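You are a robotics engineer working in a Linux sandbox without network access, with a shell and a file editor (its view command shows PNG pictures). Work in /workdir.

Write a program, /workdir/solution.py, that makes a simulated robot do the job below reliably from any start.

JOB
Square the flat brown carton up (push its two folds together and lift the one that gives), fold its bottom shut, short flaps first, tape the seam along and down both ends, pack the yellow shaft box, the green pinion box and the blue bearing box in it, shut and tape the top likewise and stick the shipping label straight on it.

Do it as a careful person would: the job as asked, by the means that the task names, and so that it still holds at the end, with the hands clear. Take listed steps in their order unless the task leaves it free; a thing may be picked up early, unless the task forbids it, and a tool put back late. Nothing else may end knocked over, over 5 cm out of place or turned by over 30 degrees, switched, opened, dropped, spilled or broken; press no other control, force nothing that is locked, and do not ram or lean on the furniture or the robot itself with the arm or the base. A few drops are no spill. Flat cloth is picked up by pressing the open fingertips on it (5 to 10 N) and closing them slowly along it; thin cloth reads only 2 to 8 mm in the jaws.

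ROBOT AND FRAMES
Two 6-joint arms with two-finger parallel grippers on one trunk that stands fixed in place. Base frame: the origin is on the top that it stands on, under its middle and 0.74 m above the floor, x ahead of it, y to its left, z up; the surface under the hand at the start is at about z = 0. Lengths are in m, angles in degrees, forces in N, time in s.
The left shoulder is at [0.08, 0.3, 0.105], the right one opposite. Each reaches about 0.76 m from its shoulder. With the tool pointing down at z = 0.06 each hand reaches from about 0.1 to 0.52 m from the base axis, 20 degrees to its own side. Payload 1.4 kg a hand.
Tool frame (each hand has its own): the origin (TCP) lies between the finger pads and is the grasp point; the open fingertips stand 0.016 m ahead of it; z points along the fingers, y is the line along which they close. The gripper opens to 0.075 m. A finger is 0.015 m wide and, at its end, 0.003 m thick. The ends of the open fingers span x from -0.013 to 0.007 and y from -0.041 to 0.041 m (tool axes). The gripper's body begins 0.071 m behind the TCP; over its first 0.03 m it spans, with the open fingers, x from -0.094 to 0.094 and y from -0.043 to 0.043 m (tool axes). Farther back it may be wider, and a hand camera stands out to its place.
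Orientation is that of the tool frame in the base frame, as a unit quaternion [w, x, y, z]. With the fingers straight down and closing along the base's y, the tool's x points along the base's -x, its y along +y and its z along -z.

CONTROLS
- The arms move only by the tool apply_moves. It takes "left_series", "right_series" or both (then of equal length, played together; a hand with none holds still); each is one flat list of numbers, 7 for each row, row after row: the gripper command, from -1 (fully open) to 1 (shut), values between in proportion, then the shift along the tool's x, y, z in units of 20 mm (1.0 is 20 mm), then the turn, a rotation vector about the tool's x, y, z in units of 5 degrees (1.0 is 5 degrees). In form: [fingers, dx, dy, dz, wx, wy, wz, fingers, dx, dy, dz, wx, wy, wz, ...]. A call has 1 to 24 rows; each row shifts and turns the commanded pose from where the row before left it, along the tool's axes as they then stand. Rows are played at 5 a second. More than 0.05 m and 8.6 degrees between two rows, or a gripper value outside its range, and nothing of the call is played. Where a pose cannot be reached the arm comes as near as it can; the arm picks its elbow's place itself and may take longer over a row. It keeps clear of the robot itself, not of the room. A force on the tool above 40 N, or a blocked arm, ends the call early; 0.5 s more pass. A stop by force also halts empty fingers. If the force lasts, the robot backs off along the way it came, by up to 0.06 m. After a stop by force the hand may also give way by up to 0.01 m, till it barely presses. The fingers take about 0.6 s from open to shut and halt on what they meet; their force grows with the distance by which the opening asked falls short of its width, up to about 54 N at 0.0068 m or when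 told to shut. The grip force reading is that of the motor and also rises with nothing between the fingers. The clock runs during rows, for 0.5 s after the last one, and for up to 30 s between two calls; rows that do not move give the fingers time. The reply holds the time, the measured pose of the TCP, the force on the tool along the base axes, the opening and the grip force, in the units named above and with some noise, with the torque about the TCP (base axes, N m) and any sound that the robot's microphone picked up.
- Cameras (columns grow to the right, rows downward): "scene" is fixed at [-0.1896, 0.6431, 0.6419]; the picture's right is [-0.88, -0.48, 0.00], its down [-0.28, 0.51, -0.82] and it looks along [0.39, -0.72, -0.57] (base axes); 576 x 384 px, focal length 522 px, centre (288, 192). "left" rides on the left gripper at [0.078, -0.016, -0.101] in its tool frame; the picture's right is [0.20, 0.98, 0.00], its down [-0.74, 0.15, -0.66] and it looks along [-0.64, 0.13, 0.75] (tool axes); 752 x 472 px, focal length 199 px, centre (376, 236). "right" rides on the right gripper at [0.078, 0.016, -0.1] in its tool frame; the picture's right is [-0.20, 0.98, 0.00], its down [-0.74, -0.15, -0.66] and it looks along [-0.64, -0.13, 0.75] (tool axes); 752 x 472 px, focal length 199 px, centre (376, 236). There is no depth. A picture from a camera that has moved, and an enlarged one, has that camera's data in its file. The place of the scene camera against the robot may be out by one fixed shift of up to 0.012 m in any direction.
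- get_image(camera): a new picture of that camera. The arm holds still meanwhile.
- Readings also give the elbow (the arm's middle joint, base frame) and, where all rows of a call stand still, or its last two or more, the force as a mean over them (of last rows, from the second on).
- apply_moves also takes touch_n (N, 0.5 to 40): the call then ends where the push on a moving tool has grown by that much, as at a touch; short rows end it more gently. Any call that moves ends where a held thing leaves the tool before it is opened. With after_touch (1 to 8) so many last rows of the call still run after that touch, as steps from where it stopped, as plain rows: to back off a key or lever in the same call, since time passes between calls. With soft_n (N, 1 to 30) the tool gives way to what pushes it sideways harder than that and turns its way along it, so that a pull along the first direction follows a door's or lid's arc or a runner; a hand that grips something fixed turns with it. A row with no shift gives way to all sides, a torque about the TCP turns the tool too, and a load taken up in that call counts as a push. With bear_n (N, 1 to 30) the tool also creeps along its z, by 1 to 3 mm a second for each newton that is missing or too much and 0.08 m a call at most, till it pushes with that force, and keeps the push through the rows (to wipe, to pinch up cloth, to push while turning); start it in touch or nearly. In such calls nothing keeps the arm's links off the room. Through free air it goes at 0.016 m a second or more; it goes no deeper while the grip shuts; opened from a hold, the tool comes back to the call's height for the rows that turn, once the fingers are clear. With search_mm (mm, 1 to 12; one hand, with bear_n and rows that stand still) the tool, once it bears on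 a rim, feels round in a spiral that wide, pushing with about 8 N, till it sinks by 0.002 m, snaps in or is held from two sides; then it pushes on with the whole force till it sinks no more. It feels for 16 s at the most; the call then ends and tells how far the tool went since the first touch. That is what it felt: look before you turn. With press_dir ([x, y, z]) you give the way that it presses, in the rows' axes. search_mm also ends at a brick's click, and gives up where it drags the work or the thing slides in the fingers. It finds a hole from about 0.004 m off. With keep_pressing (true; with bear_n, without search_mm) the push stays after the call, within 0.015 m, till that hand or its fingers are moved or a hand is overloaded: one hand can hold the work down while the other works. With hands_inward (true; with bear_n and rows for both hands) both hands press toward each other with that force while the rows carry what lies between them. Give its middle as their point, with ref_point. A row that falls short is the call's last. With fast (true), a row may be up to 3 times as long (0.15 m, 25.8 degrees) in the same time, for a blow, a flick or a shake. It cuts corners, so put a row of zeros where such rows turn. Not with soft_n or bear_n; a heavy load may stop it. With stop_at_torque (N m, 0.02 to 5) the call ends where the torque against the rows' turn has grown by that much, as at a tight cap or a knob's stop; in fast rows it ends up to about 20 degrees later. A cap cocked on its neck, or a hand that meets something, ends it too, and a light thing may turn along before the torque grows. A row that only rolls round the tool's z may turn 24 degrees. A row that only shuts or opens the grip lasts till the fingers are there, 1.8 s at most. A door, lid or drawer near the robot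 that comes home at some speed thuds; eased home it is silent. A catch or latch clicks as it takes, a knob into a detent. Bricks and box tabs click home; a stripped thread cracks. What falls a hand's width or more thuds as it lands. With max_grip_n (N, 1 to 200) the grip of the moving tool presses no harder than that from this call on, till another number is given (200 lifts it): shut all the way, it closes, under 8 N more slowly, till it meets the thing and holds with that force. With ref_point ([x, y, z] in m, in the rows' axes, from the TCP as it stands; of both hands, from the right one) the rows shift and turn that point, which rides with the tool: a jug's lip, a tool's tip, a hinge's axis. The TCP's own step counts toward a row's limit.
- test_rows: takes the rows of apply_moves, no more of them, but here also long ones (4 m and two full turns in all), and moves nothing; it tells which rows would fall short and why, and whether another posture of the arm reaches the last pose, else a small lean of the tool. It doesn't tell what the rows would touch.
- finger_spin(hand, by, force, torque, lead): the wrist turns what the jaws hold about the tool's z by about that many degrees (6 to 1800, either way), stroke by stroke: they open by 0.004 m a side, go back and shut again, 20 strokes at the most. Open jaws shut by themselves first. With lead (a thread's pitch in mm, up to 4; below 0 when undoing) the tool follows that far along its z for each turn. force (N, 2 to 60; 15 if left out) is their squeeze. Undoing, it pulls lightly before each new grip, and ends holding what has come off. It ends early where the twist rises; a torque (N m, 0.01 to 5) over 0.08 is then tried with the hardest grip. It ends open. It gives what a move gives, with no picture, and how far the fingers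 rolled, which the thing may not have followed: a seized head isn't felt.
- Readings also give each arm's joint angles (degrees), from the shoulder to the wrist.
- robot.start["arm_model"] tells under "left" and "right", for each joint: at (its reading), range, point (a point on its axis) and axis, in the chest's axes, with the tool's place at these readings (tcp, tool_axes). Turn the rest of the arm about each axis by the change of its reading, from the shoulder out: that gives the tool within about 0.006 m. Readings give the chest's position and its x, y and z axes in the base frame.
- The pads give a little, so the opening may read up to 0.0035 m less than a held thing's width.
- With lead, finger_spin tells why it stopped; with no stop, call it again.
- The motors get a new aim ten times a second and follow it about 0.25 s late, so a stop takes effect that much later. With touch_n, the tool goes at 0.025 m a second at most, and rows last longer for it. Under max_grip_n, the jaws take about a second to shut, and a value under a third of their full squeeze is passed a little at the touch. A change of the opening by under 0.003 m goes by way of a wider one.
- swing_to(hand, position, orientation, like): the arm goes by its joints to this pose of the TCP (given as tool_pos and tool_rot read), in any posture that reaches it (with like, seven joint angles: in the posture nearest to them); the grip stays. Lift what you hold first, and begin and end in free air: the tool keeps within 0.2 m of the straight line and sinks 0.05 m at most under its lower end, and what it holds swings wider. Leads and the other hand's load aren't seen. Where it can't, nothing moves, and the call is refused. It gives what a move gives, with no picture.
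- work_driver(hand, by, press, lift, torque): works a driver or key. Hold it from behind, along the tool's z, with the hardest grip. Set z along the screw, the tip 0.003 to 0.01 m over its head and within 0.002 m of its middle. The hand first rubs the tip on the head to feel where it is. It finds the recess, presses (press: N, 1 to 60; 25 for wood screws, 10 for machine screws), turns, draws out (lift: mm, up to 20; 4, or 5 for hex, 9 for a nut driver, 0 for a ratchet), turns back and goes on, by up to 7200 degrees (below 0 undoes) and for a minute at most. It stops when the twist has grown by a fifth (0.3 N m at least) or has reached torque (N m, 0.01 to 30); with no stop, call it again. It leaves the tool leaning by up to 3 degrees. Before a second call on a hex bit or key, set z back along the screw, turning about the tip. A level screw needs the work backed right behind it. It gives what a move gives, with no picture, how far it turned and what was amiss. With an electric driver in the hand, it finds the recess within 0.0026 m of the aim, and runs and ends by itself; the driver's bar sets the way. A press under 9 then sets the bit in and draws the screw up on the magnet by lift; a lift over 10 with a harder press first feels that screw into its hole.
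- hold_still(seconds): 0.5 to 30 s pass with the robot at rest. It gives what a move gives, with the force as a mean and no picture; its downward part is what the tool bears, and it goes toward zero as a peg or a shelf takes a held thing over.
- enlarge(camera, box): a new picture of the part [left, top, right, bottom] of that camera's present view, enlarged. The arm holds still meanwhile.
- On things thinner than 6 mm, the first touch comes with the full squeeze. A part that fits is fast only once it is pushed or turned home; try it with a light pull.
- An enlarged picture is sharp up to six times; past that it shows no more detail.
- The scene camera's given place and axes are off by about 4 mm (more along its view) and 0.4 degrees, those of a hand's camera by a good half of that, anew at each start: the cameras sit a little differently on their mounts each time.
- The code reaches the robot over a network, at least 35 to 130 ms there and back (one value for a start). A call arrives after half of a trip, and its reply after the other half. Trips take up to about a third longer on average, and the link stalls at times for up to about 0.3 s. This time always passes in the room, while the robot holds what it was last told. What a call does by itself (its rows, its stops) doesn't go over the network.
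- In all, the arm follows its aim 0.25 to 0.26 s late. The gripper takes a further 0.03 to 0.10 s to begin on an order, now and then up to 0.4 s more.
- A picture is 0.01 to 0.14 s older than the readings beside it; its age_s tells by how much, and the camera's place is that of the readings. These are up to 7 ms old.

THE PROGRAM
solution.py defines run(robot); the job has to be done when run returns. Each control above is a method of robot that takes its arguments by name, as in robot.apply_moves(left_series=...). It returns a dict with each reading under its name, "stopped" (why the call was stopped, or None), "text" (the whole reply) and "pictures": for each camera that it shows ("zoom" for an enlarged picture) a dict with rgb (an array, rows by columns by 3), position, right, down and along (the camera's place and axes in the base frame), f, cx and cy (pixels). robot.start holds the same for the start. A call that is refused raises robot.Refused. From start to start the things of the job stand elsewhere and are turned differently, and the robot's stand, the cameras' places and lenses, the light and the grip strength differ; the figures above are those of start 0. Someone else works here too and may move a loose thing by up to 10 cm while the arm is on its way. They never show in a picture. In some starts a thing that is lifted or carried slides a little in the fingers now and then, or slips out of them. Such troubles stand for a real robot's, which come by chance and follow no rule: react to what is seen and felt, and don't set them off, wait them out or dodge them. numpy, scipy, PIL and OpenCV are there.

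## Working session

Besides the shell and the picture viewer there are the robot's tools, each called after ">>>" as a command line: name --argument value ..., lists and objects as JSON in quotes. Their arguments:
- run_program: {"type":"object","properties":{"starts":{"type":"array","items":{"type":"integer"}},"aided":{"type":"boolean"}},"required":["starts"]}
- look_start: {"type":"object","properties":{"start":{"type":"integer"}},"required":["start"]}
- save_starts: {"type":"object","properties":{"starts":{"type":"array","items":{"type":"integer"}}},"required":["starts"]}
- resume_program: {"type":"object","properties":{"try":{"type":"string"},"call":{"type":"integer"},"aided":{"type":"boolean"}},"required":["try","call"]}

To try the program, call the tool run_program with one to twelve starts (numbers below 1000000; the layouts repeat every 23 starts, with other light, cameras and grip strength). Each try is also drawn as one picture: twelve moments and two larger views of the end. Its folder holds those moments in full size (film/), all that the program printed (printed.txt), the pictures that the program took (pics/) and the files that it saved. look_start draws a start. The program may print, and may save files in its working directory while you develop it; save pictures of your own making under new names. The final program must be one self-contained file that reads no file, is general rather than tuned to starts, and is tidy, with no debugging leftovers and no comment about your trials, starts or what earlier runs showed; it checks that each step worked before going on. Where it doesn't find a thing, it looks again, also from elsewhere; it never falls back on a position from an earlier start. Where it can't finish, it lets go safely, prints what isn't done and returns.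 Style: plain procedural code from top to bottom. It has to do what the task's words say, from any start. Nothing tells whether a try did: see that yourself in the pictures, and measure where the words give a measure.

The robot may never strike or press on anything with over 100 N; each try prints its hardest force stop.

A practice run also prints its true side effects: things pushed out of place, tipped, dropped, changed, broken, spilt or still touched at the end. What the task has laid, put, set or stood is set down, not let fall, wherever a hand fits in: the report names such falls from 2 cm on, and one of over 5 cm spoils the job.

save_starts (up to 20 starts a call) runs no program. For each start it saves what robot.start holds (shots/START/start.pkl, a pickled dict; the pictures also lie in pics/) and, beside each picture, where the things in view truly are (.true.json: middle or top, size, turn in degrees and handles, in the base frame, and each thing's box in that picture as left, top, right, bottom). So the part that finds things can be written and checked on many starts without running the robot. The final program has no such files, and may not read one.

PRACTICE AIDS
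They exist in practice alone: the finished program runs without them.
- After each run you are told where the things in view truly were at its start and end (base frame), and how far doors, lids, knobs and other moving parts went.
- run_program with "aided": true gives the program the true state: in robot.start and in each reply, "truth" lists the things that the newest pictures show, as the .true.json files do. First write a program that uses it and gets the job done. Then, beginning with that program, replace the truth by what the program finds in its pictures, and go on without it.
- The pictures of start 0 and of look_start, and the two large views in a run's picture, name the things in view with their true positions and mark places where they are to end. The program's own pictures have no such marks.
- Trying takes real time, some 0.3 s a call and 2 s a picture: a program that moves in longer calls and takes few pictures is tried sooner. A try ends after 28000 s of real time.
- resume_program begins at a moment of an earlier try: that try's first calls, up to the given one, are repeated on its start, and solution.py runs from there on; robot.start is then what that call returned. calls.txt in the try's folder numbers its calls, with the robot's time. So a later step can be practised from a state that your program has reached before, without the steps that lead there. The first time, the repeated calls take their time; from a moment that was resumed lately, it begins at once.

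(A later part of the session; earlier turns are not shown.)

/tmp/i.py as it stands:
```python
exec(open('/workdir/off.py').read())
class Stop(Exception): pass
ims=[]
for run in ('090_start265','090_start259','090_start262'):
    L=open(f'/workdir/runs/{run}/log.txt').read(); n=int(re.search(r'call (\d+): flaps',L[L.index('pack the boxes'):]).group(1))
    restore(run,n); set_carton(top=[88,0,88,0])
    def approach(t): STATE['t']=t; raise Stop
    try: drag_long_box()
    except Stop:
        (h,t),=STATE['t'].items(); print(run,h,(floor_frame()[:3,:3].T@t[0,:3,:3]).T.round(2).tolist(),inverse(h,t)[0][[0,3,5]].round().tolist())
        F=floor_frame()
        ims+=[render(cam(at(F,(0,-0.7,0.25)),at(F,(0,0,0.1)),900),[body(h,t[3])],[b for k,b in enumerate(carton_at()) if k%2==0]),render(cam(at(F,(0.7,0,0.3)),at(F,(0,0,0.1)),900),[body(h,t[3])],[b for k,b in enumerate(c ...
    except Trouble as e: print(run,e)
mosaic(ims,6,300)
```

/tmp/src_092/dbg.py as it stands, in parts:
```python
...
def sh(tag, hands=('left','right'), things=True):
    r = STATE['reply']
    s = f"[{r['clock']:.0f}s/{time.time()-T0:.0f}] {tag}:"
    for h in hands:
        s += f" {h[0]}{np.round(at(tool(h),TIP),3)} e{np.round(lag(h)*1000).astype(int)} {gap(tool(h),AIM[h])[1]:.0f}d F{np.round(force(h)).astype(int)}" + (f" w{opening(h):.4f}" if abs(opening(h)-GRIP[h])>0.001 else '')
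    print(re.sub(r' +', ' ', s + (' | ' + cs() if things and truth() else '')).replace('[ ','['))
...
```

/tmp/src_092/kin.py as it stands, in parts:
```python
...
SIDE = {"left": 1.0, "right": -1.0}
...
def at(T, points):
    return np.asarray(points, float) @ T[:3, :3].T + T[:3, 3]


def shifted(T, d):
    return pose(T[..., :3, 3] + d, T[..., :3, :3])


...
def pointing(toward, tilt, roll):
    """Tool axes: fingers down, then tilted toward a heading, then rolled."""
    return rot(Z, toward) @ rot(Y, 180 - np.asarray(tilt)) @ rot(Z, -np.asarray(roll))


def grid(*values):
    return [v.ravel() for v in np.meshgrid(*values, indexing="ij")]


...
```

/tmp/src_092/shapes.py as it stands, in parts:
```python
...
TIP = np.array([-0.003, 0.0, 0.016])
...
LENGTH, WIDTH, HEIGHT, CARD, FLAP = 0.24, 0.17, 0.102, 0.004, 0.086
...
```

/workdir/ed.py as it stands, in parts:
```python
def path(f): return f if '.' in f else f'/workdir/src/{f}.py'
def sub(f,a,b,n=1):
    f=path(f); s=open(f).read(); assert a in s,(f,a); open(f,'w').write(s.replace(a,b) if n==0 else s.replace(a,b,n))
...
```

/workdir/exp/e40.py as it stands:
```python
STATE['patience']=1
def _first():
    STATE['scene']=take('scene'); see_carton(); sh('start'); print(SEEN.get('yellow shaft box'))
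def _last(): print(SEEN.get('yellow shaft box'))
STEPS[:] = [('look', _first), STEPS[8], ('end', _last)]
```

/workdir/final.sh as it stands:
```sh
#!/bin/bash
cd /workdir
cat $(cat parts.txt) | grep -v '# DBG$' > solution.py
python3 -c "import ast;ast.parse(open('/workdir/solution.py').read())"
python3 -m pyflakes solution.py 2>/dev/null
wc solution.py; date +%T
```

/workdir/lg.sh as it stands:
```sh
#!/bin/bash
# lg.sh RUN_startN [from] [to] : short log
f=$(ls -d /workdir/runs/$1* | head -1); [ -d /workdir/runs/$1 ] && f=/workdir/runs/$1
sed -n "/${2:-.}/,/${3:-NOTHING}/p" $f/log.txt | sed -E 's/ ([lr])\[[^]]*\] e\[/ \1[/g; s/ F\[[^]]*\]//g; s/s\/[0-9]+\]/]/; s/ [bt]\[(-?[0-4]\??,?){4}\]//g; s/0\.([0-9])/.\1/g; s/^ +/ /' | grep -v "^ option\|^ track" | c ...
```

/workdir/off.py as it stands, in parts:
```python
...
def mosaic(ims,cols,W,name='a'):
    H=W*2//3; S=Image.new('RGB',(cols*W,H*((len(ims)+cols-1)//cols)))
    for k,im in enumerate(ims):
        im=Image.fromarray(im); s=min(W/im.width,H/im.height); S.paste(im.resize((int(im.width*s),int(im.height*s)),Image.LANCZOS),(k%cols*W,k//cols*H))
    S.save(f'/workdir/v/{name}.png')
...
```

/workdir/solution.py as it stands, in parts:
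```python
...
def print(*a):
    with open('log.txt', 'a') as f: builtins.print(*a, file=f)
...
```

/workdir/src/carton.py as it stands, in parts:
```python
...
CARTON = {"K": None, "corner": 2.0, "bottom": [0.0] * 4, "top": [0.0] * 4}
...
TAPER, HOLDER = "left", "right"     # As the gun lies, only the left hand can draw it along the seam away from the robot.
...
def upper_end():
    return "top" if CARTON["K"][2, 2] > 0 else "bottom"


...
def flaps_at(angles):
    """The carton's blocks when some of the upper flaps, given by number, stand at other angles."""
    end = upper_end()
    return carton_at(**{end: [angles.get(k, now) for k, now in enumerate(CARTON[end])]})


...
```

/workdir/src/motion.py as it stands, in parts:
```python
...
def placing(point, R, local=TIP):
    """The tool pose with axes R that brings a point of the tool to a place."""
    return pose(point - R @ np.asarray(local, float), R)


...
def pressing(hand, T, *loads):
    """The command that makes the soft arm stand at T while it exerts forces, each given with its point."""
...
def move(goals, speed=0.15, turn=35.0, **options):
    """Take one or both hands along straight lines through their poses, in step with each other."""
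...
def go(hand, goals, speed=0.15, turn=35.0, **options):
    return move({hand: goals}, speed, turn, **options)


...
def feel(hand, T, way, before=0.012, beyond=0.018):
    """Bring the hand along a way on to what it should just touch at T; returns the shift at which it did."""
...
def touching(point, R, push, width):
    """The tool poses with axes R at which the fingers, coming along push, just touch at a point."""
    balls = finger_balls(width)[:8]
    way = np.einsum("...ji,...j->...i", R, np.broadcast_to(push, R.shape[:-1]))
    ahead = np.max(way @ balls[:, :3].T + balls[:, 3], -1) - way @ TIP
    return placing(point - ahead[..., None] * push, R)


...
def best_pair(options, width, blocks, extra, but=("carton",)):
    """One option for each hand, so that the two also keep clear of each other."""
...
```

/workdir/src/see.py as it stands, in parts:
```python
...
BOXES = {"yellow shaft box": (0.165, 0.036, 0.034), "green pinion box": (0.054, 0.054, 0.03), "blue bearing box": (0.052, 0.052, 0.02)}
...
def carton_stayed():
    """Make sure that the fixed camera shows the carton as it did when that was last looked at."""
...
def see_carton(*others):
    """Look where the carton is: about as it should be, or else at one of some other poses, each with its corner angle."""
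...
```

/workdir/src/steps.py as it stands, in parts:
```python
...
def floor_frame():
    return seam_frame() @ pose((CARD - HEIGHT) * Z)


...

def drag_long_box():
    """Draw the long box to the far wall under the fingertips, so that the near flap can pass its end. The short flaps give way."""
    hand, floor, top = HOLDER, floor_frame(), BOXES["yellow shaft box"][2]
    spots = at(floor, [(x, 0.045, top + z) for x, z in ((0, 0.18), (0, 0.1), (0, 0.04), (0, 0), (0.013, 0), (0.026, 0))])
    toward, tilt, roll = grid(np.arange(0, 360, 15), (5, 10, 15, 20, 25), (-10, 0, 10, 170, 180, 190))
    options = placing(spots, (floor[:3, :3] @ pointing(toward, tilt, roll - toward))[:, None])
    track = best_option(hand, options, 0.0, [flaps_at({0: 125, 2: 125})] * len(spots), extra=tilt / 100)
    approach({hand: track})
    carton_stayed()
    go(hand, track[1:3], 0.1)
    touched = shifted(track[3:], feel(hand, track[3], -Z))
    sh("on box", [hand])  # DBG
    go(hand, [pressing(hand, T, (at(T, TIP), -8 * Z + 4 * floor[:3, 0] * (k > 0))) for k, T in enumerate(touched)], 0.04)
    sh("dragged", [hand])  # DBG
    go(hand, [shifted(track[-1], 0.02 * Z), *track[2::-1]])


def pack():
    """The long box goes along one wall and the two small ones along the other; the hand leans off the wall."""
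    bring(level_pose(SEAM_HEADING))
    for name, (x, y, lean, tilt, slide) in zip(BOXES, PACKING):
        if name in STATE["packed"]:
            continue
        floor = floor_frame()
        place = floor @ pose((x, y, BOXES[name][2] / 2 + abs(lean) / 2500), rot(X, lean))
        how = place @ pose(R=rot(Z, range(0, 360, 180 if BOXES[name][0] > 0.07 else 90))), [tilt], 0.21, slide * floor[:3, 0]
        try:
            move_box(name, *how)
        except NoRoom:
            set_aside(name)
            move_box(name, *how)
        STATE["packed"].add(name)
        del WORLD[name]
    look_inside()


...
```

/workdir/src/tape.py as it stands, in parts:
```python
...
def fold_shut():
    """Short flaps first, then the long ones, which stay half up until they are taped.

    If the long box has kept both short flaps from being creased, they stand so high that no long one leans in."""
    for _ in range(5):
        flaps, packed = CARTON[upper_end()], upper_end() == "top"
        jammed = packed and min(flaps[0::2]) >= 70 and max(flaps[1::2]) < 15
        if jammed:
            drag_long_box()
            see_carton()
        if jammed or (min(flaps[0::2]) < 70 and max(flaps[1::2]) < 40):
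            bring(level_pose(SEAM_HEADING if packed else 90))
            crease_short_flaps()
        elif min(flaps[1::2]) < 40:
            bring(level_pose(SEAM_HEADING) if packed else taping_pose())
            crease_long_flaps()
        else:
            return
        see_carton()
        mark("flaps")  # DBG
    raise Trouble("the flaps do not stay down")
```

>>> resume_program --try "093_start288" --call 451 --aided true

```text
start 288: the program ran to its end; ended at 911 s after 124 calls; force stops 1, the hardest at 41 N; side effects: none; picture: runs/095_start288/film.png
truly, at the start (base frame, m): yellow shaft box middle [0.287, 0.074, 0.017], turned 4.0 degrees; flat brown carton inside top [0.167, -0.148, 0.089], turned -107.0 degrees; green pinion box middle [0.115, 0.106, 0.015], turned -97.0 degrees; blue bearing box middle [0.237, 0.246, 0.01], turned -160.0 degrees; shipping label middle [0.309, -0.507, 0.075], turned -126.0 degrees; flat brown carton back top flap middle [0.251, -0.35, 0.012], turned to 0.0 degrees (shut 90.0, open 0.0); flat brown carton front top flap middle [0.299, -0.188, 0.002], turned to 0.0 degrees (shut 90.0, open 0.0); flat brown carton back wall middle [0.161, -0.324, 0.012], turned to 178.0 degrees (shut 90.0, open 0.0); flat brown carton left top flap middle [0.306, -0.153, 0.009], turned to 0.0 degrees (shut 90.0, open 0.0); leaflet middle [0.478, -0.202, 0.133], turned -87.0 degrees; flat brown carton left wall middle [0.22, -0.127, 0.009], turned to 2.0 degrees (shut 90.0, open 0.0); label feeder middle [0.336, -0.526, 0.038], turned -126.0 degrees; flat brown carton back bottom flap middle [0.071, -0.297, 0.012], turned to 0.0 degrees (shut 90.0, open 0.0); flat brown carton front bottom flap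 middle [0.12, -0.134, 0.002], turned to 0.0 degrees (shut 90.0, open 0.0); flat brown carton left bottom flap middle [0.133, -0.101, 0.009], turned to 0.0 degrees (shut 90.0, open 0.0); red tape gun middle [0.131, -0.615, 0.029], turned 103.0 degrees
truly, at the end (base frame, m): flat brown carton middle [0.216, 0.084, 0.052], turned 24.0 degrees; shipping label middle [0.309, -0.507, 0.075], turned -126.0 degrees; flat brown carton back top flap middle [0.273, -0.043, 0.13], turned to 51.6 degrees (shut 90.0, open 0.0); flat brown carton front top flap middle [0.23, 0.053, 0.129], turned to 52.7 degrees (shut 90.0, open 0.0); leaflet middle [0.505, -0.205, 0.133], turned -93.0 degrees; flat brown carton right top flap middle [0.323, 0.037, 0.101], turned to 87.5 degrees (shut 90.0, open 0.0); flat brown carton back wall middle [0.287, -0.074, 0.052], turned to 90.1 degrees (shut 90.0, open 0.0); flat brown carton left top flap middle [0.18, -0.028, 0.101], turned to 87.5 degrees (shut 90.0, open 0.0); red tape gun middle [0.487, 0.303, 0.029], turned -89.0 degrees; flat brown carton right wall middle [0.362, 0.055, 0.052], turned to 89.9 degrees (shut 90.0, open 0.0)
truly, parts that move: flat brown carton back top flap turns from 90 (shut) to 0 (open) degrees: 0 at the start, -0.1 to 90.3 on the way, 51.6 at the end; flat brown carton front top flap turns from 90 (shut) to 0 (open) degrees: 0 at the start, -1.7 to 90.3 on the way, 52.7 at the end; flat brown carton back wall turns from 90 (shut) to 0 (open) degrees: 178 at the start, 45 to 178 on the way, 90.1 at the end; flat brown carton left top flap turns from 90 (shut) to 0 (open) degrees: 0 at the start, -1.5 to 131.7 on the way, 87.5 at the end; flat brown carton left wall turns from 90 (shut) to 0 (open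) degrees: 2 at the start, 2 to 135 on the way, 89.9 at the end; flat brown carton back bottom flap turns from 90 (shut) to 0 (open) degrees: 0 at the start, -0.5 to 90.3 on the way, 90 at the end; flat brown carton front bottom flap turns from 90 (shut) to 0 (open) degrees: 0 at the start, -0.5 to 90.3 on the way, 90 at the end; flat brown carton left bottom flap turns from 90 (shut) to 0 (open) degrees: 0 at the start, 0 to 152.2 on the way, 89.8 at the end
```

```bash
cd /workdir; cp final_092.py solution.py; ./lg.sh 095_start288 | cut -c1-190; grep -n "yellow" runs/095_start288/log.txt | cut -c1-140
```

```text
 carton .93 c87 err [ 0 -4  1] [0 0 0] c-1.2
 flaps [88, 0, 88, 28] [88, 0, 88, 0] .6
 carton .89 c89 err [-3 -2  1] [ 0  0 -1] c1.0
[706] start: l[-1 0 1] 1d r[-3 2 -1] 1d | K[.251 .009 .052] yaw24 up+z~0 c88 b[90?,90?,90?,90?] t[86,1,78,9]
{'name': 'yellow shaft box', 'centre': [.243, .059, .024], 'size': [.165, .036, .034], 'yaw': 23.0, 'tilt': 0, 'foot_top_z': [.007
== call 458: look
 touch [-.0071 -.0071] True
[717] on box: r[-1 9 5] 2d | K[.25 .008 .052] yaw24 up+z~0 c88 b[90,90,90?,90] t[86,1,91,9]
[720] dragged: r[-12 17 18] 4d | K[.271 .015 .052] yaw23 up+z~0 c88 b[90,90,90?,90] t[86,1,87,9]
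 carton .95 c88 err [-1 -1  1] [ 0  0 -1] c.1
 carton .89 c88 err [-1 -1  1] [ 0  0 -1] c.1
 pair 1802 222 cost .73 .21 room .186
[737] squeeze: l[-14 12 -8] 6d r[10 -8 -5] 3d | K[.262 .014 .052] yaw23 up+z~0 c88 b[90,90,90?,90] t[85,1,64,8]
[738] half: l[-13 12 -9] 6d r[14 -8 -5] 5d | K[.259 .01 .052] yaw25 up+z~0 c88 b[90,90,90?,90] t[85,1,64,8]
[740] carried: l[-13 12 -10] 6d r[16 -8 -5] 5d | K[.256 .004 .052] yaw27 up+z~0 c88 b[90,90,90?,90] t[85,1,64,8]
 carton .95 c89 err [-2 -2  1] [ 0  0 -1] c1.3
 carton .90 c89 err [-2 -2  1] [ 0  0 -1] c1.3
[750] brought: | K[.255 .005 .052] yaw26 up+z~0 c88 b[90?,90?,90?,90?] t[85,1,64,8]
 pair 1957 1327 cost 3.51 .35 room .037
[767] bent: l[-14 -8 21] 3d r[33 43 27] 13d | K[.255 .004 .052] yaw27 up+z~0 c88 b[90,90,90?,90] t[123,6,132,8]
[769] held: l[8 -16 34] 6d r[-3 4 -2] 1d | K[.255 .005 .052] yaw26 up+z~0 c88 b[90,90,90?,90] t[124,6,84,8]
[777] bent: l[2 -7 31] 4d r[10 -3 19] 5d | K[.255 .005 .052] yaw26 up+z~0 c88 b[90,90,90?,90] t[125,2,85,42]
[781] free: l[-1 0 1] 1d r[-3 3 0] 1d | K[.255 .003 .052] yaw26 up+z~0 c88 b[90,90,90?,90] t[88,1,80,21]
 carton .95 c90 err [ 0 -3  1] [0 0 1] c1.6
 carton .92 c90 err [ 0 -3  1] [0 0 1] c1.6
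== call 502: flaps
 pair 1207 998 cost .12 .18 room .032
 stop: stopped in row 9 (left hand): the force on the tool passed its limit at 41 N (the readings are from after the stop); the co
Could not fold the top shut: a hand met something at the flaps.
 at fold_shut:2237 crease_long_flaps:1589 bend:1529
== call 507: trouble
 settle left .015 3.3
 swing left None [0.    .002]
 settle right .015 4.1
 swing right None [0.   .16]
 carton .93 c92 err [-1 -3  1] [0 0 0] c2.4
 carton .93 c92 err [-1 -3  1] [0 0 0] c2.4
 pair 1397 313 cost 1.25 .60 room .186
[822] squeeze: l[-9 22 -25] 7d r[23 -11 -6] 5d | K[.272 .017 .052] yaw42 up+z~0 c90 b[90,90?,90?,90] t[84,2,82,20]
[823] half: l[-7 23 -27] 8d r[25 -12 -9] 7d | K[.266 .01 .052] yaw35 up+z~0 c90 b[90,90?,90?,90] t[84,2,82,20]
[825] carried: l[-7 24 -29] 8d r[21 -12 -10] 6d | K[.257 .003 .052] yaw27 up+z~0 c90 b[90,90?,90?,90] t[84,2,82,20]
 carton .95 c91 err [-1 -4  1] [0 0 0] c1.2
 carton .92 c91 err [-1 -4  1] [0 0 0] c1.2
[835] brought: | K[.256 .003 .052] yaw26 up+z~0 c90 b[90?,90?,90?,90?] t[84,2,82,20]
 pair 1334 996 cost .14 .18 room .035
[853] bent: l[5 -16 36] 7d r[48 -12 3] 12d | K[.241 .021 .052] yaw43 up+z~0 c90 b[90,90,90?,90] t[90,90,90,21]
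[855] free: l[0 -1 -1] 0d r[0 0 -3] 0d | K[.219 .044 .052] yaw38 up+z~0 c90 b[90,90,90?,90] t[87,51,87,21]
 carton .86 c92 err [-1 -6  1] [ 0  0 -1] c2.1
 carton .85 c87 err [ 1 -4  1] [ 0  0 -1] c-2.9
 flaps [88, 50, 88, 50] [88, 50, 88, 25] 8.9
 carton .97 c92 err [-1 -7  1] [0 0 0] c2.1
== call 550: flaps
 pair 1540 231 cost .83 .33 room .130
[875] squeeze: l[-27 39 -16] 11d r[19 -12 -8] 4d | K[.222 .04 .052] yaw36 up+z~0 c90 b[90?,90?,90?,90] t[87,51,87,21]
[876] half: l[-26 37 -23] 11d r[15 -9 -9] 5d | K[.237 .023 .052] yaw31 up+z~0 c90 b[90?,90?,90?,90] t[87,51,87,21]
[878] carried: l[-23 30 -25] 10d r[11 -9 -8] 4d | K[.252 .004 .053] yaw25 up+z~0 c90 b[90?,90?,90?,90] t[87,51,87,21]
 carton .93 c90 err [-2 -5  1] [0 0 0] c.1
 carton .98 c90 err [-2 -5  1] [0 0 0] c.1
[887] brought: | K[.252 .004 .052] yaw25 up+z~0 c90 b[90?,90?,90?,90?] t[87,51,87,21]
 pair 1221 997 cost .07 .15 room .034
[903] bent: l[17 -28 41] 10d r[13 17 33] 8d | K[.251 .005 .052] yaw24 up+z~0 c90 b[90,90,90?,90] t[90,90,90,90]
[905] free: l[0 0 -2] 0d r[0 0 -3] 1d | K[.251 .005 .052] yaw24 up+z~0 c90 b[90,90,90?,90] t[88,53,88,52]
 carton .90 c90 err [-2 -3  1] [0 0 0] c-.4
 carton .94 c90 err [-2 -3  1] [0 0 0] c-.4
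== call 575: flaps
== call 575: fold the top shut
{'name': 'yellow shaft box', 'centre': [.243, .059, .024], 'size': [.165, .036, .034], 'yaw': 23.0, 'tilt': 0, 'foot_top_z': [.007
== call 575: end
Done.
== call 575: end
5:{'name': 'yellow shaft box', 'centre': [0.243, 0.059, 0.024], 'size': [0.165, 0.036, 0.034], 'yaw': 23.0, 'tilt': 0, 'foot_top_z': [0.007,
69:{'name': 'yellow shaft box', 'centre': [0.243, 0.059, 0.024], 'size': [0.165, 0.036, 0.034], 'yaw': 23.0, 'tilt': 0, 'foot_top_z': [0.007
```

```bash
cd /workdir; cat > /tmp/f.py <<'E'
s=open('/workdir/src/steps.py').read()
a,b=s.index('def drag_long_box'),s.index('def pack():')
s=s[:a]+'''def drag_long_box():
    """Draw the long box to the far wall under the fingertips, so that the near flap can pass its end.

    The short flaps give way to the fingers. The other hand holds that wall from outside."""
    floor, top = floor_frame(), BOXES["yellow shaft box"][2]
    ahead = floor[:3, 0]
    on_box = at(floor, [(x, 0.045, top + z) for x, z in ((0, 0.18), (0, 0.1), (0, 0.04), (0, 0), (0.013, 0), (0.026, 0))])
    on_wall = at(floor, [((LENGTH + CARD) / 2 + off, 0.045, 0.07) for off in (0.025, 0, 0, 0, 0, 0)])
    toward, tilt, roll = grid(np.arange(0, 360, 15), (5, 10, 15, 20, 25), (-10, 0, 10, 170, 180, 190))
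    options = {HOLDER: placing(on_box, (floor[:3, :3] @ pointing(toward, tilt, roll - toward))[:, None]),
               TAPER: touching(on_wall, pointing(*grid(np.arange(0, 360, 15), np.arange(20, 71, 10), (-45, 0, 45)))[:, None], -ahead, 0.0)}
    tracks = best_pair(options, 0.0, [flaps_at({0: 125, 2: 125})] * len(on_box), {HOLDER: tilt / 100, TAPER: 0.0})
    approach(tracks)
    carton_stayed()
    move({hand: track[1:3] for hand, track in tracks.items()}, 0.08)
    touched = {HOLDER: shifted(tracks[HOLDER][3:], feel(HOLDER, tracks[HOLDER][3], -Z)), TAPER: tracks[TAPER][3:]}
    sh("on box")  # DBG
    pushes = {HOLDER: np.outer((0, 5, 5), ahead) - 8 * Z, TAPER: np.outer((0, -4, -4), ahead)}
    move({hand: [pressing(hand, T, (at(T, TIP), push)) for T, push in zip(touched[hand], pushes[hand])] for hand in SIDE}, 0.04)
    sh("dragged")  # DBG
    move({HOLDER: [shifted(tracks[HOLDER][-1], 0.02 * Z)], TAPER: tracks[TAPER][:1]})
    go(HOLDER, tracks[HOLDER][2::-1])


'''+s[b:]
open('/workdir/src/steps.py','w').write(s)
E
python3 /tmp/f.py; sed -i 's/^    except Stop:/    except Stop: print({h:(inverse(h,t)[0][3].round().tolist(),inverse(h,t)[1].min().round()) for h,t in STATE["t"].items()})\n    except KeyError:/; s/^mosaic.*//' /tmp/i.py; timeout 100 python3 /tmp/i.py && ./mk.sh exp/e40.py x288 451
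```

```text
   pair 338 114 cost 0.15 0.67 room 0.057
{'left': ([-11.0, 11.0, 116.0, 35.0, -58.0, -24.0], np.float64(28.0)), 'right': ([55.0, 13.0, 110.0, 32.0, 4.0, -45.0], np.float64(9.0))}
   pair 320 114 cost 0.16 0.55 room 0.057
{'left': ([-14.0, 19.0, 105.0, 57.0, -60.0, -47.0], np.float64(23.0)), 'right': ([57.0, 6.0, 118.0, 32.0, 6.0, -41.0], np.float64(13.0))}
   pair 338 114 cost 0.14 0.61 room 0.058
{'left': ([-12.0, 9.0, 119.0, 33.0, -58.0, -22.0], np.float64(28.0)), 'right': ([56.0, 11.0, 112.0, 32.0, 5.0, -44.0], np.float64(11.0))}
20:29:25
```

>>> resume_program --try "093_start288" --call 451 --aided true

```text
start 288: the program ran to its end; ended at 793 s after 53 calls; force stops 0; side effects: none; picture: runs/096_start288/film.png
truly, at the start (base frame, m): yellow shaft box middle [0.287, 0.074, 0.017], turned 4.0 degrees; flat brown carton inside top [0.167, -0.148, 0.089], turned -107.0 degrees; green pinion box middle [0.115, 0.106, 0.015], turned -97.0 degrees; blue bearing box middle [0.237, 0.246, 0.01], turned -160.0 degrees; shipping label middle [0.309, -0.507, 0.075], turned -126.0 degrees; flat brown carton back top flap middle [0.251, -0.35, 0.012], turned to 0.0 degrees (shut 90.0, open 0.0); flat brown carton front top flap middle [0.299, -0.188, 0.002], turned to 0.0 degrees (shut 90.0, open 0.0); flat brown carton back wall middle [0.161, -0.324, 0.012], turned to 178.0 degrees (shut 90.0, open 0.0); flat brown carton left top flap middle [0.306, -0.153, 0.009], turned to 0.0 degrees (shut 90.0, open 0.0); leaflet middle [0.478, -0.202, 0.133], turned -87.0 degrees; flat brown carton left wall middle [0.22, -0.127, 0.009], turned to 2.0 degrees (shut 90.0, open 0.0); label feeder middle [0.336, -0.526, 0.038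], turned -126.0 degrees; flat brown carton back bottom flap middle [0.071, -0.297, 0.012], turned to 0.0 degrees (shut 90.0, open 0.0); flat brown carton front bottom flap middle [0.12, -0.134, 0.002], turned to 0.0 degrees (shut 90.0, open 0.0); flat brown carton left bottom flap middle [0.133, -0.101, 0.009], turned to 0.0 degrees (shut 90.0, open 0.0); red tape gun middle [0.131, -0.615, 0.029], turned 103.0 degrees
truly, at the end (base frame, m): flat brown carton middle [0.208, 0.093, 0.052], turned 33.0 degrees; shipping label middle [0.309, -0.507, 0.075], turned -126.0 degrees; flat brown carton front top flap middle [0.227, 0.065, 0.13], turned to 51.7 degrees (shut 90.0, open 0.0); flat brown carton right top flap middle [0.324, 0.064, 0.1], turned to 88.6 degrees (shut 90.0, open 0.0); flat brown carton back top flap middle [0.288, -0.021, 0.129], turned to 52.7 degrees (shut 90.0, open 0.0); leaflet middle [0.501, -0.204, 0.133], turned -92.0 degrees; flat brown carton right wall middle [0.359, 0.089, 0.052], turned to 88.4 degrees (shut 90.0, open 0.0); flat brown carton left top flap middle [0.191, -0.02, 0.1], turned to 88.6 degrees (shut 90.0, open 0.0); red tape gun middle [0.487, 0.303, 0.029], turned -89.0 degrees; flat brown carton back wall middle [0.307, -0.049, 0.052], turned to 91.6 degrees (shut 90.0, open 0.0); label feeder middle [0.336, -0.526, 0.038], turned -126.0 degrees
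truly, parts that move: flat brown carton back top flap turns from 90 (shut) to 0 (open) degrees: 0 at the start, 0 to 90.3 on the way, 52.7 at the end; flat brown carton front top flap turns from 90 (shut) to 0 (open) degrees: 0 at the start, 0 to 90.3 on the way, 51.7 at the end; flat brown carton back wall turns from 90 (shut) to 0 (open) degrees: 178 at the start, 91.6 to 178 on the way, 91.6 at the end; flat brown carton left top flap turns from 90 (shut) to 0 (open) degrees: 0 at the start, 0 to 131.8 on the way, 88.6 at the end; flat brown carton left wall turns from 90 (shut) to 0 (open) degrees: 2 at the start, 2 to 88.4 on the way, 88.4 at the end; flat brown carton back bottom flap turns from 90 (shut) to 0 (open) degrees: 0 at the start, 0 to 90 on the way, 90 at the end; flat brown carton front bottom flap turns from 90 (shut) to 0 (open) degrees: 0 at the start, 0 to 90 on the way, 90 at the end; flat brown carton left bottom flap turns from 90 (shut) to 0 (open) degrees: 0 at the start, 0 to 0 on the way, 0 at the end
```

```bash
cd /workdir; cp final_092.py solution.py; ./lg.sh 096_start288 | grep -v "^ carton" | cut -c1-170; cat > /tmp/c.py <<'E'
exec(open('/workdir/off.py').read())
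fs=sorted(glob.glob('/workdir/runs/096_start288/film/*.png')); print([os.path.basename(f) for f in fs])
mosaic([np.array(Image.open(f).convert('RGB').crop((150,80,420,270))) for f in fs[:6]],3,500)
E
python3 /tmp/c.py
```

```text
 flaps [88, 0, 88, 28] [88, 0, 88, 0] .6
[706] start: l[-1 0 1] 1d r[-3 2 -1] 1d | K[.251 .009 .052] yaw24 up+z~0 c88 b[90?,90?,90?,90?] t[86,1,78,9]
{'name': 'yellow shaft box', 'centre': [.269, .065, .024], 'size': [.165, .036, .034], 'yaw': 25.0, 'tilt': 0, 'foot_top_z': [.007
== call 458: look
 pair 338 114 cost .16 .66 room .058
 touch [-.0069 -.0073] True
[720] on box: l[1 1 -1] 0d r[-2 7 5] 2d | K[.25 .008 .052] yaw24 up+z~0 c88 b[90,90,90?,90] t[86,1,91,9]
[723] dragged: l[24 7 -2] 6d r[-34 4 15] 6d | K[.258 .007 .052] yaw26 up+z~0 c88 b[90,90,90?,90] t[89,1,78,9]
 pair 2173 1327 cost 3.45 .31 room .024
[748] bent: l[2 -26 22] 7d r[29 37 24] 12d | K[.249 .01 .052] yaw27 up+z~0 c88 b[90,90,90?,90] t[132,16,132,8]
[750] held: l[27 -35 39] 11d r[-2 4 -1] 2d | K[.249 .01 .052] yaw27 up+z~0 c88 b[90,90,90?,90] t[131,15,86,8]
[759] bent: l[24 -31 39] 10d r[7 0 19] 4d | K[.25 .01 .052] yaw27 up+z~0 c88 b[90,90,90?,90] t[131,13,86,43]
[762] free: l[1 2 -1] 0d r[-3 3 0] 1d | K[.25 .011 .052] yaw27 up+z~0 c88 b[90,90,90?,90] t[87,8,84,21]
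== call 491: flaps
 pair 1194 998 cost .11 .18 room .030
[785] bent: l[12 -7 31] 6d r[13 24 34] 10d | K[.257 .023 .052] yaw33 up+z~0 c88 b[90,90,90?,90] t[90,90,90,90]
[787] free: l[2 1 -2] 0d r[-3 3 -1] 1d | K[.257 .022 .052] yaw33 up+z~0 c88 b[90,90,90?,90] t[89,52,89,53]
== call 504: flaps
== call 504: fold the top shut
{'name': 'yellow shaft box', 'centre': [.269, .065, .024], 'size': [.165, .036, .034], 'yaw': 25.0, 'tilt': 0, 'foot_top_z': [.007
== call 504: end
Done.
== call 504: end
['00_702s.png', '01_703s.png', '02_707s.png', '03_707s.png', '04_714s.png', '05_733s.png', '06_739s.png', '07_768s.png', '08_774s.png', '09_774s.png', '10_793s.png', '11_793s.png']
```

View /workdir/v/a.png

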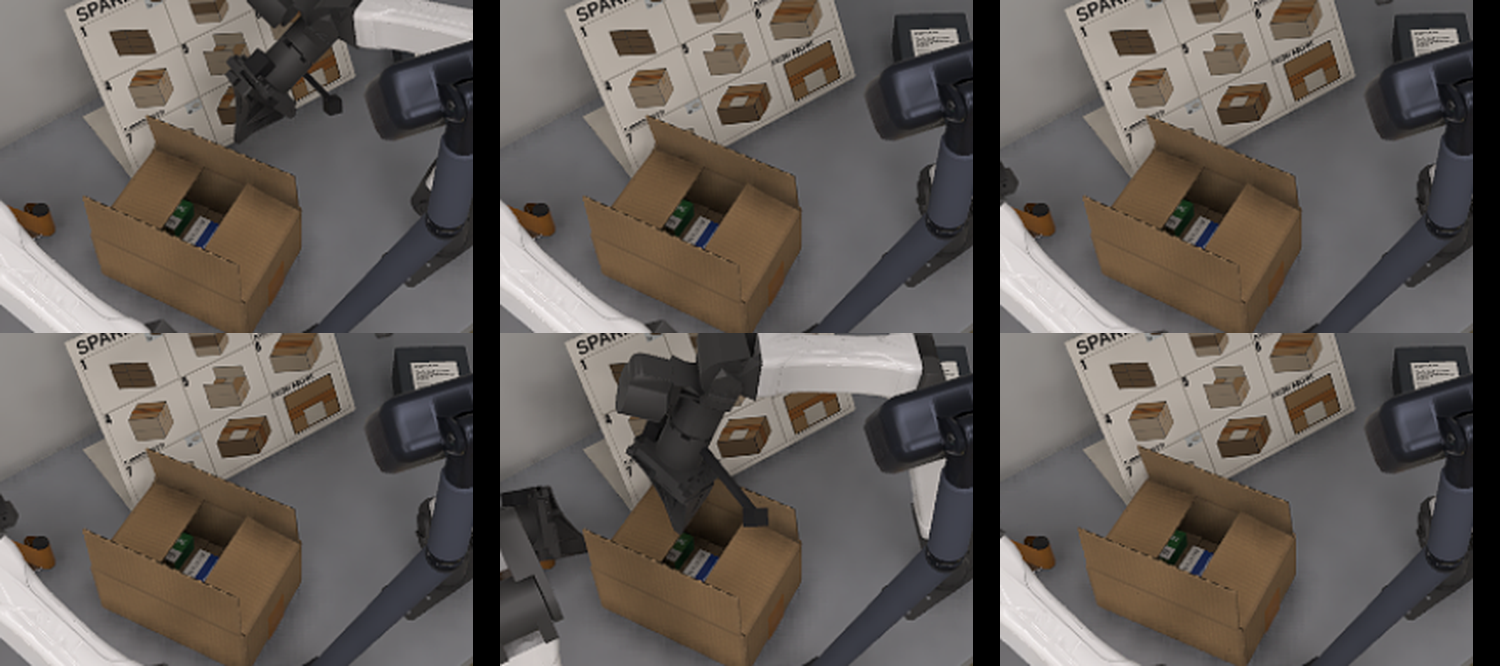

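```bash
cd /workdir; cp /tmp/src_092/steps.py src/steps.py; cat > /tmp/f.py <<'E'
exec(open('/workdir/ed.py').read())
sub('tape','''    If the long box has kept both short flaps from being creased, they stand so high that no long one leans in."""
    for _ in range(5):
        flaps, packed = CARTON[upper_end()], upper_end() == "top"
        jammed = packed and min(flaps[0::2]) >= 70 and max(flaps[1::2]) < 15
        if jammed:
            drag_long_box()
            see_carton()
        if jammed or (min(flaps[0::2]) < 70 and max(flaps[1::2]) < 40):
''','''    Over the packed boxes the short ones stay low enough only if a long one leans in."""
    for _ in range(5):
        flaps, packed = CARTON[upper_end()], upper_end() == "top"
        if (min(flaps[0::2]) < 70 and max(flaps[1::2]) < 40) or (packed and max(flaps[1::2]) < 15):
''')
E
python3 /tmp/f.py; diff -r /tmp/src_092 src; ./mk.sh exp/e40.py x288 451
```

```text
diff -r /tmp/src_092/motion.py src/motion.py
285,286c285,287
<     for count, spread in ((0, 0), (100, 15), (200, 30), (400, 55)):
<         samples = ends[0] + random.random((count, 1)) * (ends[1] - ends[0]) + random.normal(0, spread, (count, 6))
---
>     for k, (count, spread) in enumerate([(0, 0), (100, 15), (200, 30), (400, 55)] + [(300, 15), (300, 25)] * 2 * (wanted < 0.01)):
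>         along = random.random((count, 1)) if k < 4 else random.beta(0.3, 0.3, (count, 1))     # At last, mostly near the two ends.
>         samples = ends[0] + along * (ends[1] - ends[0]) + random.normal(0, spread, (count, 6))
diff -r /tmp/src_092/tape.py src/tape.py
285c285,287
<     """Short flaps first, then the long ones, which stay half up until they are taped."""
---
>     """Short flaps first, then the long ones, which stay half up until they are taped.
> 
>     Over the packed boxes the short ones stay low enough only if a long one leans in."""
287,289c289,291
<         flaps = CARTON[upper_end()]
<         if min(flaps[0::2]) < 70 and max(flaps[1::2]) < 40:
<             bring(level_pose(SEAM_HEADING if upper_end() == "top" else 90))
---
>         flaps, packed = CARTON[upper_end()], upper_end() == "top"
>         if (min(flaps[0::2]) < 70 and max(flaps[1::2]) < 40) or (packed and max(flaps[1::2]) < 15):
>             bring(level_pose(SEAM_HEADING if packed else 90))
292c294
<             bring(level_pose(SEAM_HEADING) if upper_end() == "top" else taping_pose())
---
>             bring(level_pose(SEAM_HEADING) if packed else taping_pose())
20:33:20
```

>>> resume_program --try "093_start288" --call 451 --aided true

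```text
start 288: the program ran to its end; ended at 866 s after 97 calls; force stops 1, the hardest at 46 N; side effects: none; picture: runs/097_start288/film.png
truly, at the start (base frame, m): yellow shaft box middle [0.287, 0.074, 0.017], turned 4.0 degrees; flat brown carton inside top [0.167, -0.148, 0.089], turned -107.0 degrees; green pinion box middle [0.115, 0.106, 0.015], turned -97.0 degrees; blue bearing box middle [0.237, 0.246, 0.01], turned -160.0 degrees; shipping label middle [0.309, -0.507, 0.075], turned -126.0 degrees; flat brown carton back top flap middle [0.251, -0.35, 0.012], turned to 0.0 degrees (shut 90.0, open 0.0); flat brown carton front top flap middle [0.299, -0.188, 0.002], turned to 0.0 degrees (shut 90.0, open 0.0); flat brown carton back wall middle [0.161, -0.324, 0.012], turned to 178.0 degrees (shut 90.0, open 0.0); flat brown carton left top flap middle [0.306, -0.153, 0.009], turned to 0.0 degrees (shut 90.0, open 0.0); leaflet middle [0.478, -0.202, 0.133], turned -87.0 degrees; flat brown carton left wall middle [0.22, -0.127, 0.009], turned to 2.0 degrees (shut 90.0, open 0.0); label feeder middle [0.336, -0.526, 0.038], turned -126.0 degrees; flat brown carton back bottom flap middle [0.071, -0.297, 0.012], turned to 0.0 degrees (shut 90.0, open 0.0); flat brown carton front bottom flap middle [0.12, -0.134, 0.002], turned to 0.0 degrees (shut 90.0, open 0.0); flat brown carton left bottom flap middle [0.133, -0.101, 0.009], turned to 0.0 degrees (shut 90.0, open 0.0); red tape gun middle [0.131, -0.615, 0.029], turned 103.0 degrees
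truly, at the end (base frame, m): flat brown carton middle [0.216, 0.087, 0.052], turned 25.0 degrees; shipping label middle [0.309, -0.507, 0.075], turned -126.0 degrees; flat brown carton back top flap middle [0.275, -0.04, 0.13], turned to 51.6 degrees (shut 90.0, open 0.0); flat brown carton front top flap middle [0.23, 0.055, 0.129], turned to 52.7 degrees (shut 90.0, open 0.0); leaflet middle [0.501, -0.205, 0.133], turned -92.0 degrees; flat brown carton right top flap middle [0.324, 0.042, 0.101], turned to 87.5 degrees (shut 90.0, open 0.0); flat brown carton left top flap middle [0.182, -0.026, 0.101], turned to 87.5 degrees (shut 90.0, open 0.0); flat brown carton back wall middle [0.29, -0.071, 0.052], turned to 90.0 degrees (shut 90.0, open 0.0); red tape gun middle [0.487, 0.303, 0.029], turned -89.0 degrees; flat brown carton right wall middle [0.363, 0.06, 0.052], turned to 90.0 degrees (shut 90.0, open 0.0)
truly, parts that move: flat brown carton back top flap turns from 90 (shut) to 0 (open) degrees: 0 at the start, 0 to 90.3 on the way, 51.6 at the end; flat brown carton front top flap turns from 90 (shut) to 0 (open) degrees: 0 at the start, 0 to 90.3 on the way, 52.7 at the end; flat brown carton back wall turns from 90 (shut) to 0 (open) degrees: 178 at the start, 90 to 178 on the way, 90 at the end; flat brown carton left top flap turns from 90 (shut) to 0 (open) degrees: 0 at the start, 0 to 131.7 on the way, 87.5 at the end; flat brown carton left wall turns from 90 (shut) to 0 (open) degrees: 2 at the start, 2 to 90 on the way, 90 at the end; flat brown carton back bottom flap turns from 90 (shut) to 0 (open) degrees: 0 at the start, 0 to 90 on the way, 90 at the end; flat brown carton front bottom flap turns from 90 (shut) to 0 (open) degrees: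 0 at the start, 0 to 90 on the way, 90 at the end; flat brown carton left bottom flap turns from 90 (shut) to 0 (open) degrees: 0 at the start, 0 to 0 on the way, 0 at the end
```

```bash
cd /workdir; cp final_092.py solution.py; ./lg.sh $(basename $(ls -d runs/0*_start288 | tail -1)) | grep -v "^ carton" | cut -c1-170
```

```text
 flaps [88, 0, 88, 28] [88, 0, 88, 0] .9
[706] start: l[-1 -1 1] 1d r[-3 1 -1] 1d | K[.251 .009 .052] yaw24 up+z~0 c88 b[90?,90?,90?,90?] t[86,1,78,9]
{'name': 'yellow shaft box', 'centre': [.269, .065, .024], 'size': [.165, .036, .034], 'yaw': 25.0, 'tilt': 0, 'foot_top_z': [.007
== call 458: look
 pair 1957 1327 cost 3.58 .37 room .037
[724] bent: l[-13 -6 20] 3d r[33 37 28] 12d | K[.25 .008 .052] yaw24 up+z~0 c88 b[90,90,90?,90] t[124,6,132,9]
[726] held: l[9 -14 32] 6d r[-4 3 -3] 1d | K[.251 .009 .052] yaw24 up+z~0 c88 b[90,90,90?,90] t[125,6,84,9]
[734] bent: l[5 -6 31] 4d r[8 -5 18] 4d | K[.251 .009 .052] yaw24 up+z~0 c88 b[90,90,90?,90] t[126,3,85,42]
[738] free: l[-1 1 0] 1d r[-2 4 -2] 1d | K[.25 .008 .052] yaw24 up+z~0 c88 b[90,90,90?,90] t[87,1,80,20]
== call 475: flaps
 pair 1195 998 cost .17 .17 room .036
 stop: stopped in row 12 (left hand): the force on the tool passed its limit at 46 N (the readings are from after the stop); the c
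Could not fold the top shut: a hand met something at the flaps.
 at fold_shut:2216 crease_long_flaps:1589 bend:1529
== call 480: trouble
 settle left .014 1.6
 swing left None [0.    .111]
 settle right .015 4.4
 swing right None [0.    .002]
 pair 1468 231 cost 1.80 .39 room .160
[778] squeeze: l[-20 28 -24] 8d r[23 -13 -8] 5d | K[.268 .024 .053] yaw39 up+z~0 c90 b[90,90?,90?,90] t[82,14,82,19]
[779] half: l[-18 30 -24] 9d r[18 -12 -12] 6d | K[.263 .015 .053] yaw33 up+z~1 c90 b[90,90?,90?,90] t[82,14,82,19]
[780] carried: l[-17 31 -24] 9d r[14 -9 -12] 5d | K[.256 .003 .053] yaw27 up+z~0 c90 b[90,90?,90?,90] t[82,14,82,19]
[789] brought: | K[.255 .001 .052] yaw27 up+z~0 c90 b[90?,90?,90?,90?] t[82,6,82,19]
 pair 1333 997 cost .11 .16 room .029
[807] bent: l[11 -13 35] 7d r[59 -1 31] 15d | K[.253 .022 .052] yaw40 up+z~0 c90 b[90,90,90?,90] t[90,90,90,31]
[809] free: l[1 -1 0] 0d r[0 0 -2] 1d | K[.222 .041 .052] yaw32 up+z~0 c90 b[90,90,90?,90] t[87,51,87,21]
 flaps [88, 50, 88, 50] [88, 50, 88, 25] 9.1
== call 523: flaps
 pair 1459 222 cost .88 .19 room .149
[829] squeeze: l[-22 41 -15] 10d r[11 -9 -6] 3d | K[.224 .04 .052] yaw32 up+z~0 c90 b[90,90?,90?,90] t[87,51,87,21]
[830] half: l[-22 41 -23] 11d r[9 -6 -6] 3d | K[.238 .026 .052] yaw29 up+z~0 c90 b[90,90?,90?,90] t[87,51,87,21]
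[832] carried: l[-19 37 -27] 10d r[8 -7 -6] 3d | K[.253 .007 .052] yaw26 up+z~0 c90 b[90,90?,90?,90] t[87,51,87,21]
[840] brought: | K[.253 .007 .052] yaw26 up+z~0 c90 b[90?,90?,90?,90?] t[87,51,87,21]
 pair 1361 997 cost .10 .15 room .036
[858] bent: l[17 -29 45] 11d r[13 17 33] 8d | K[.253 .008 .052] yaw25 up+z~0 c90 b[90,90,90?,90] t[90,90,90,90]
[860] free: l[1 1 -2] 0d r[0 0 -2] 0d | K[.253 .008 .052] yaw25 up+z~0 c90 b[90,90,90?,90] t[88,53,88,52]
== call 548: flaps
== call 548: fold the top shut
{'name': 'yellow shaft box', 'centre': [.269, .065, .024], 'size': [.165, .036, .034], 'yaw': 25.0, 'tilt': 0, 'foot_top_z': [.007
== call 548: end
Done.
== call 548: end
```

```bash
cd /workdir; ./final.sh; cp solution.py final_098.py; diff final_092.py solution.py; grep -n -c -E "DBG|truth|open\(|pickle" solution.py
```

```text
  2408  14410 110439 solution.py
20:39:36
583,584c583,585
<     for count, spread in ((0, 0), (100, 15), (200, 30), (400, 55)):
<         samples = ends[0] + random.random((count, 1)) * (ends[1] - ends[0]) + random.normal(0, spread, (count, 6))
---
>     for k, (count, spread) in enumerate([(0, 0), (100, 15), (200, 30), (400, 55)] + [(300, 15), (300, 25)] * 2 * (wanted < 0.01)):
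>         along = random.random((count, 1)) if k < 4 else random.beta(0.3, 0.3, (count, 1))     # At last, mostly near the two ends.
>         samples = ends[0] + along * (ends[1] - ends[0]) + random.normal(0, spread, (count, 6))
2156c2157,2159
<     """Short flaps first, then the long ones, which stay half up until they are taped."""
---
>     """Short flaps first, then the long ones, which stay half up until they are taped.
> 
>     Over the packed boxes the short ones stay low enough only if a long one leans in."""
2158,2160c2161,2163
<         flaps = CARTON[upper_end()]
<         if min(flaps[0::2]) < 70 and max(flaps[1::2]) < 40:
<             bring(level_pose(SEAM_HEADING if upper_end() == "top" else 90))
---
>         flaps, packed = CARTON[upper_end()], upper_end() == "top"
>         if (min(flaps[0::2]) < 70 and max(flaps[1::2]) < 40) or (packed and max(flaps[1::2]) < 15):
>             bring(level_pose(SEAM_HEADING if packed else 90))
2163c2166
<             bring(level_pose(SEAM_HEADING) if upper_end() == "top" else taping_pose())
---
>             bring(level_pose(SEAM_HEADING) if packed else taping_pose())
0
```

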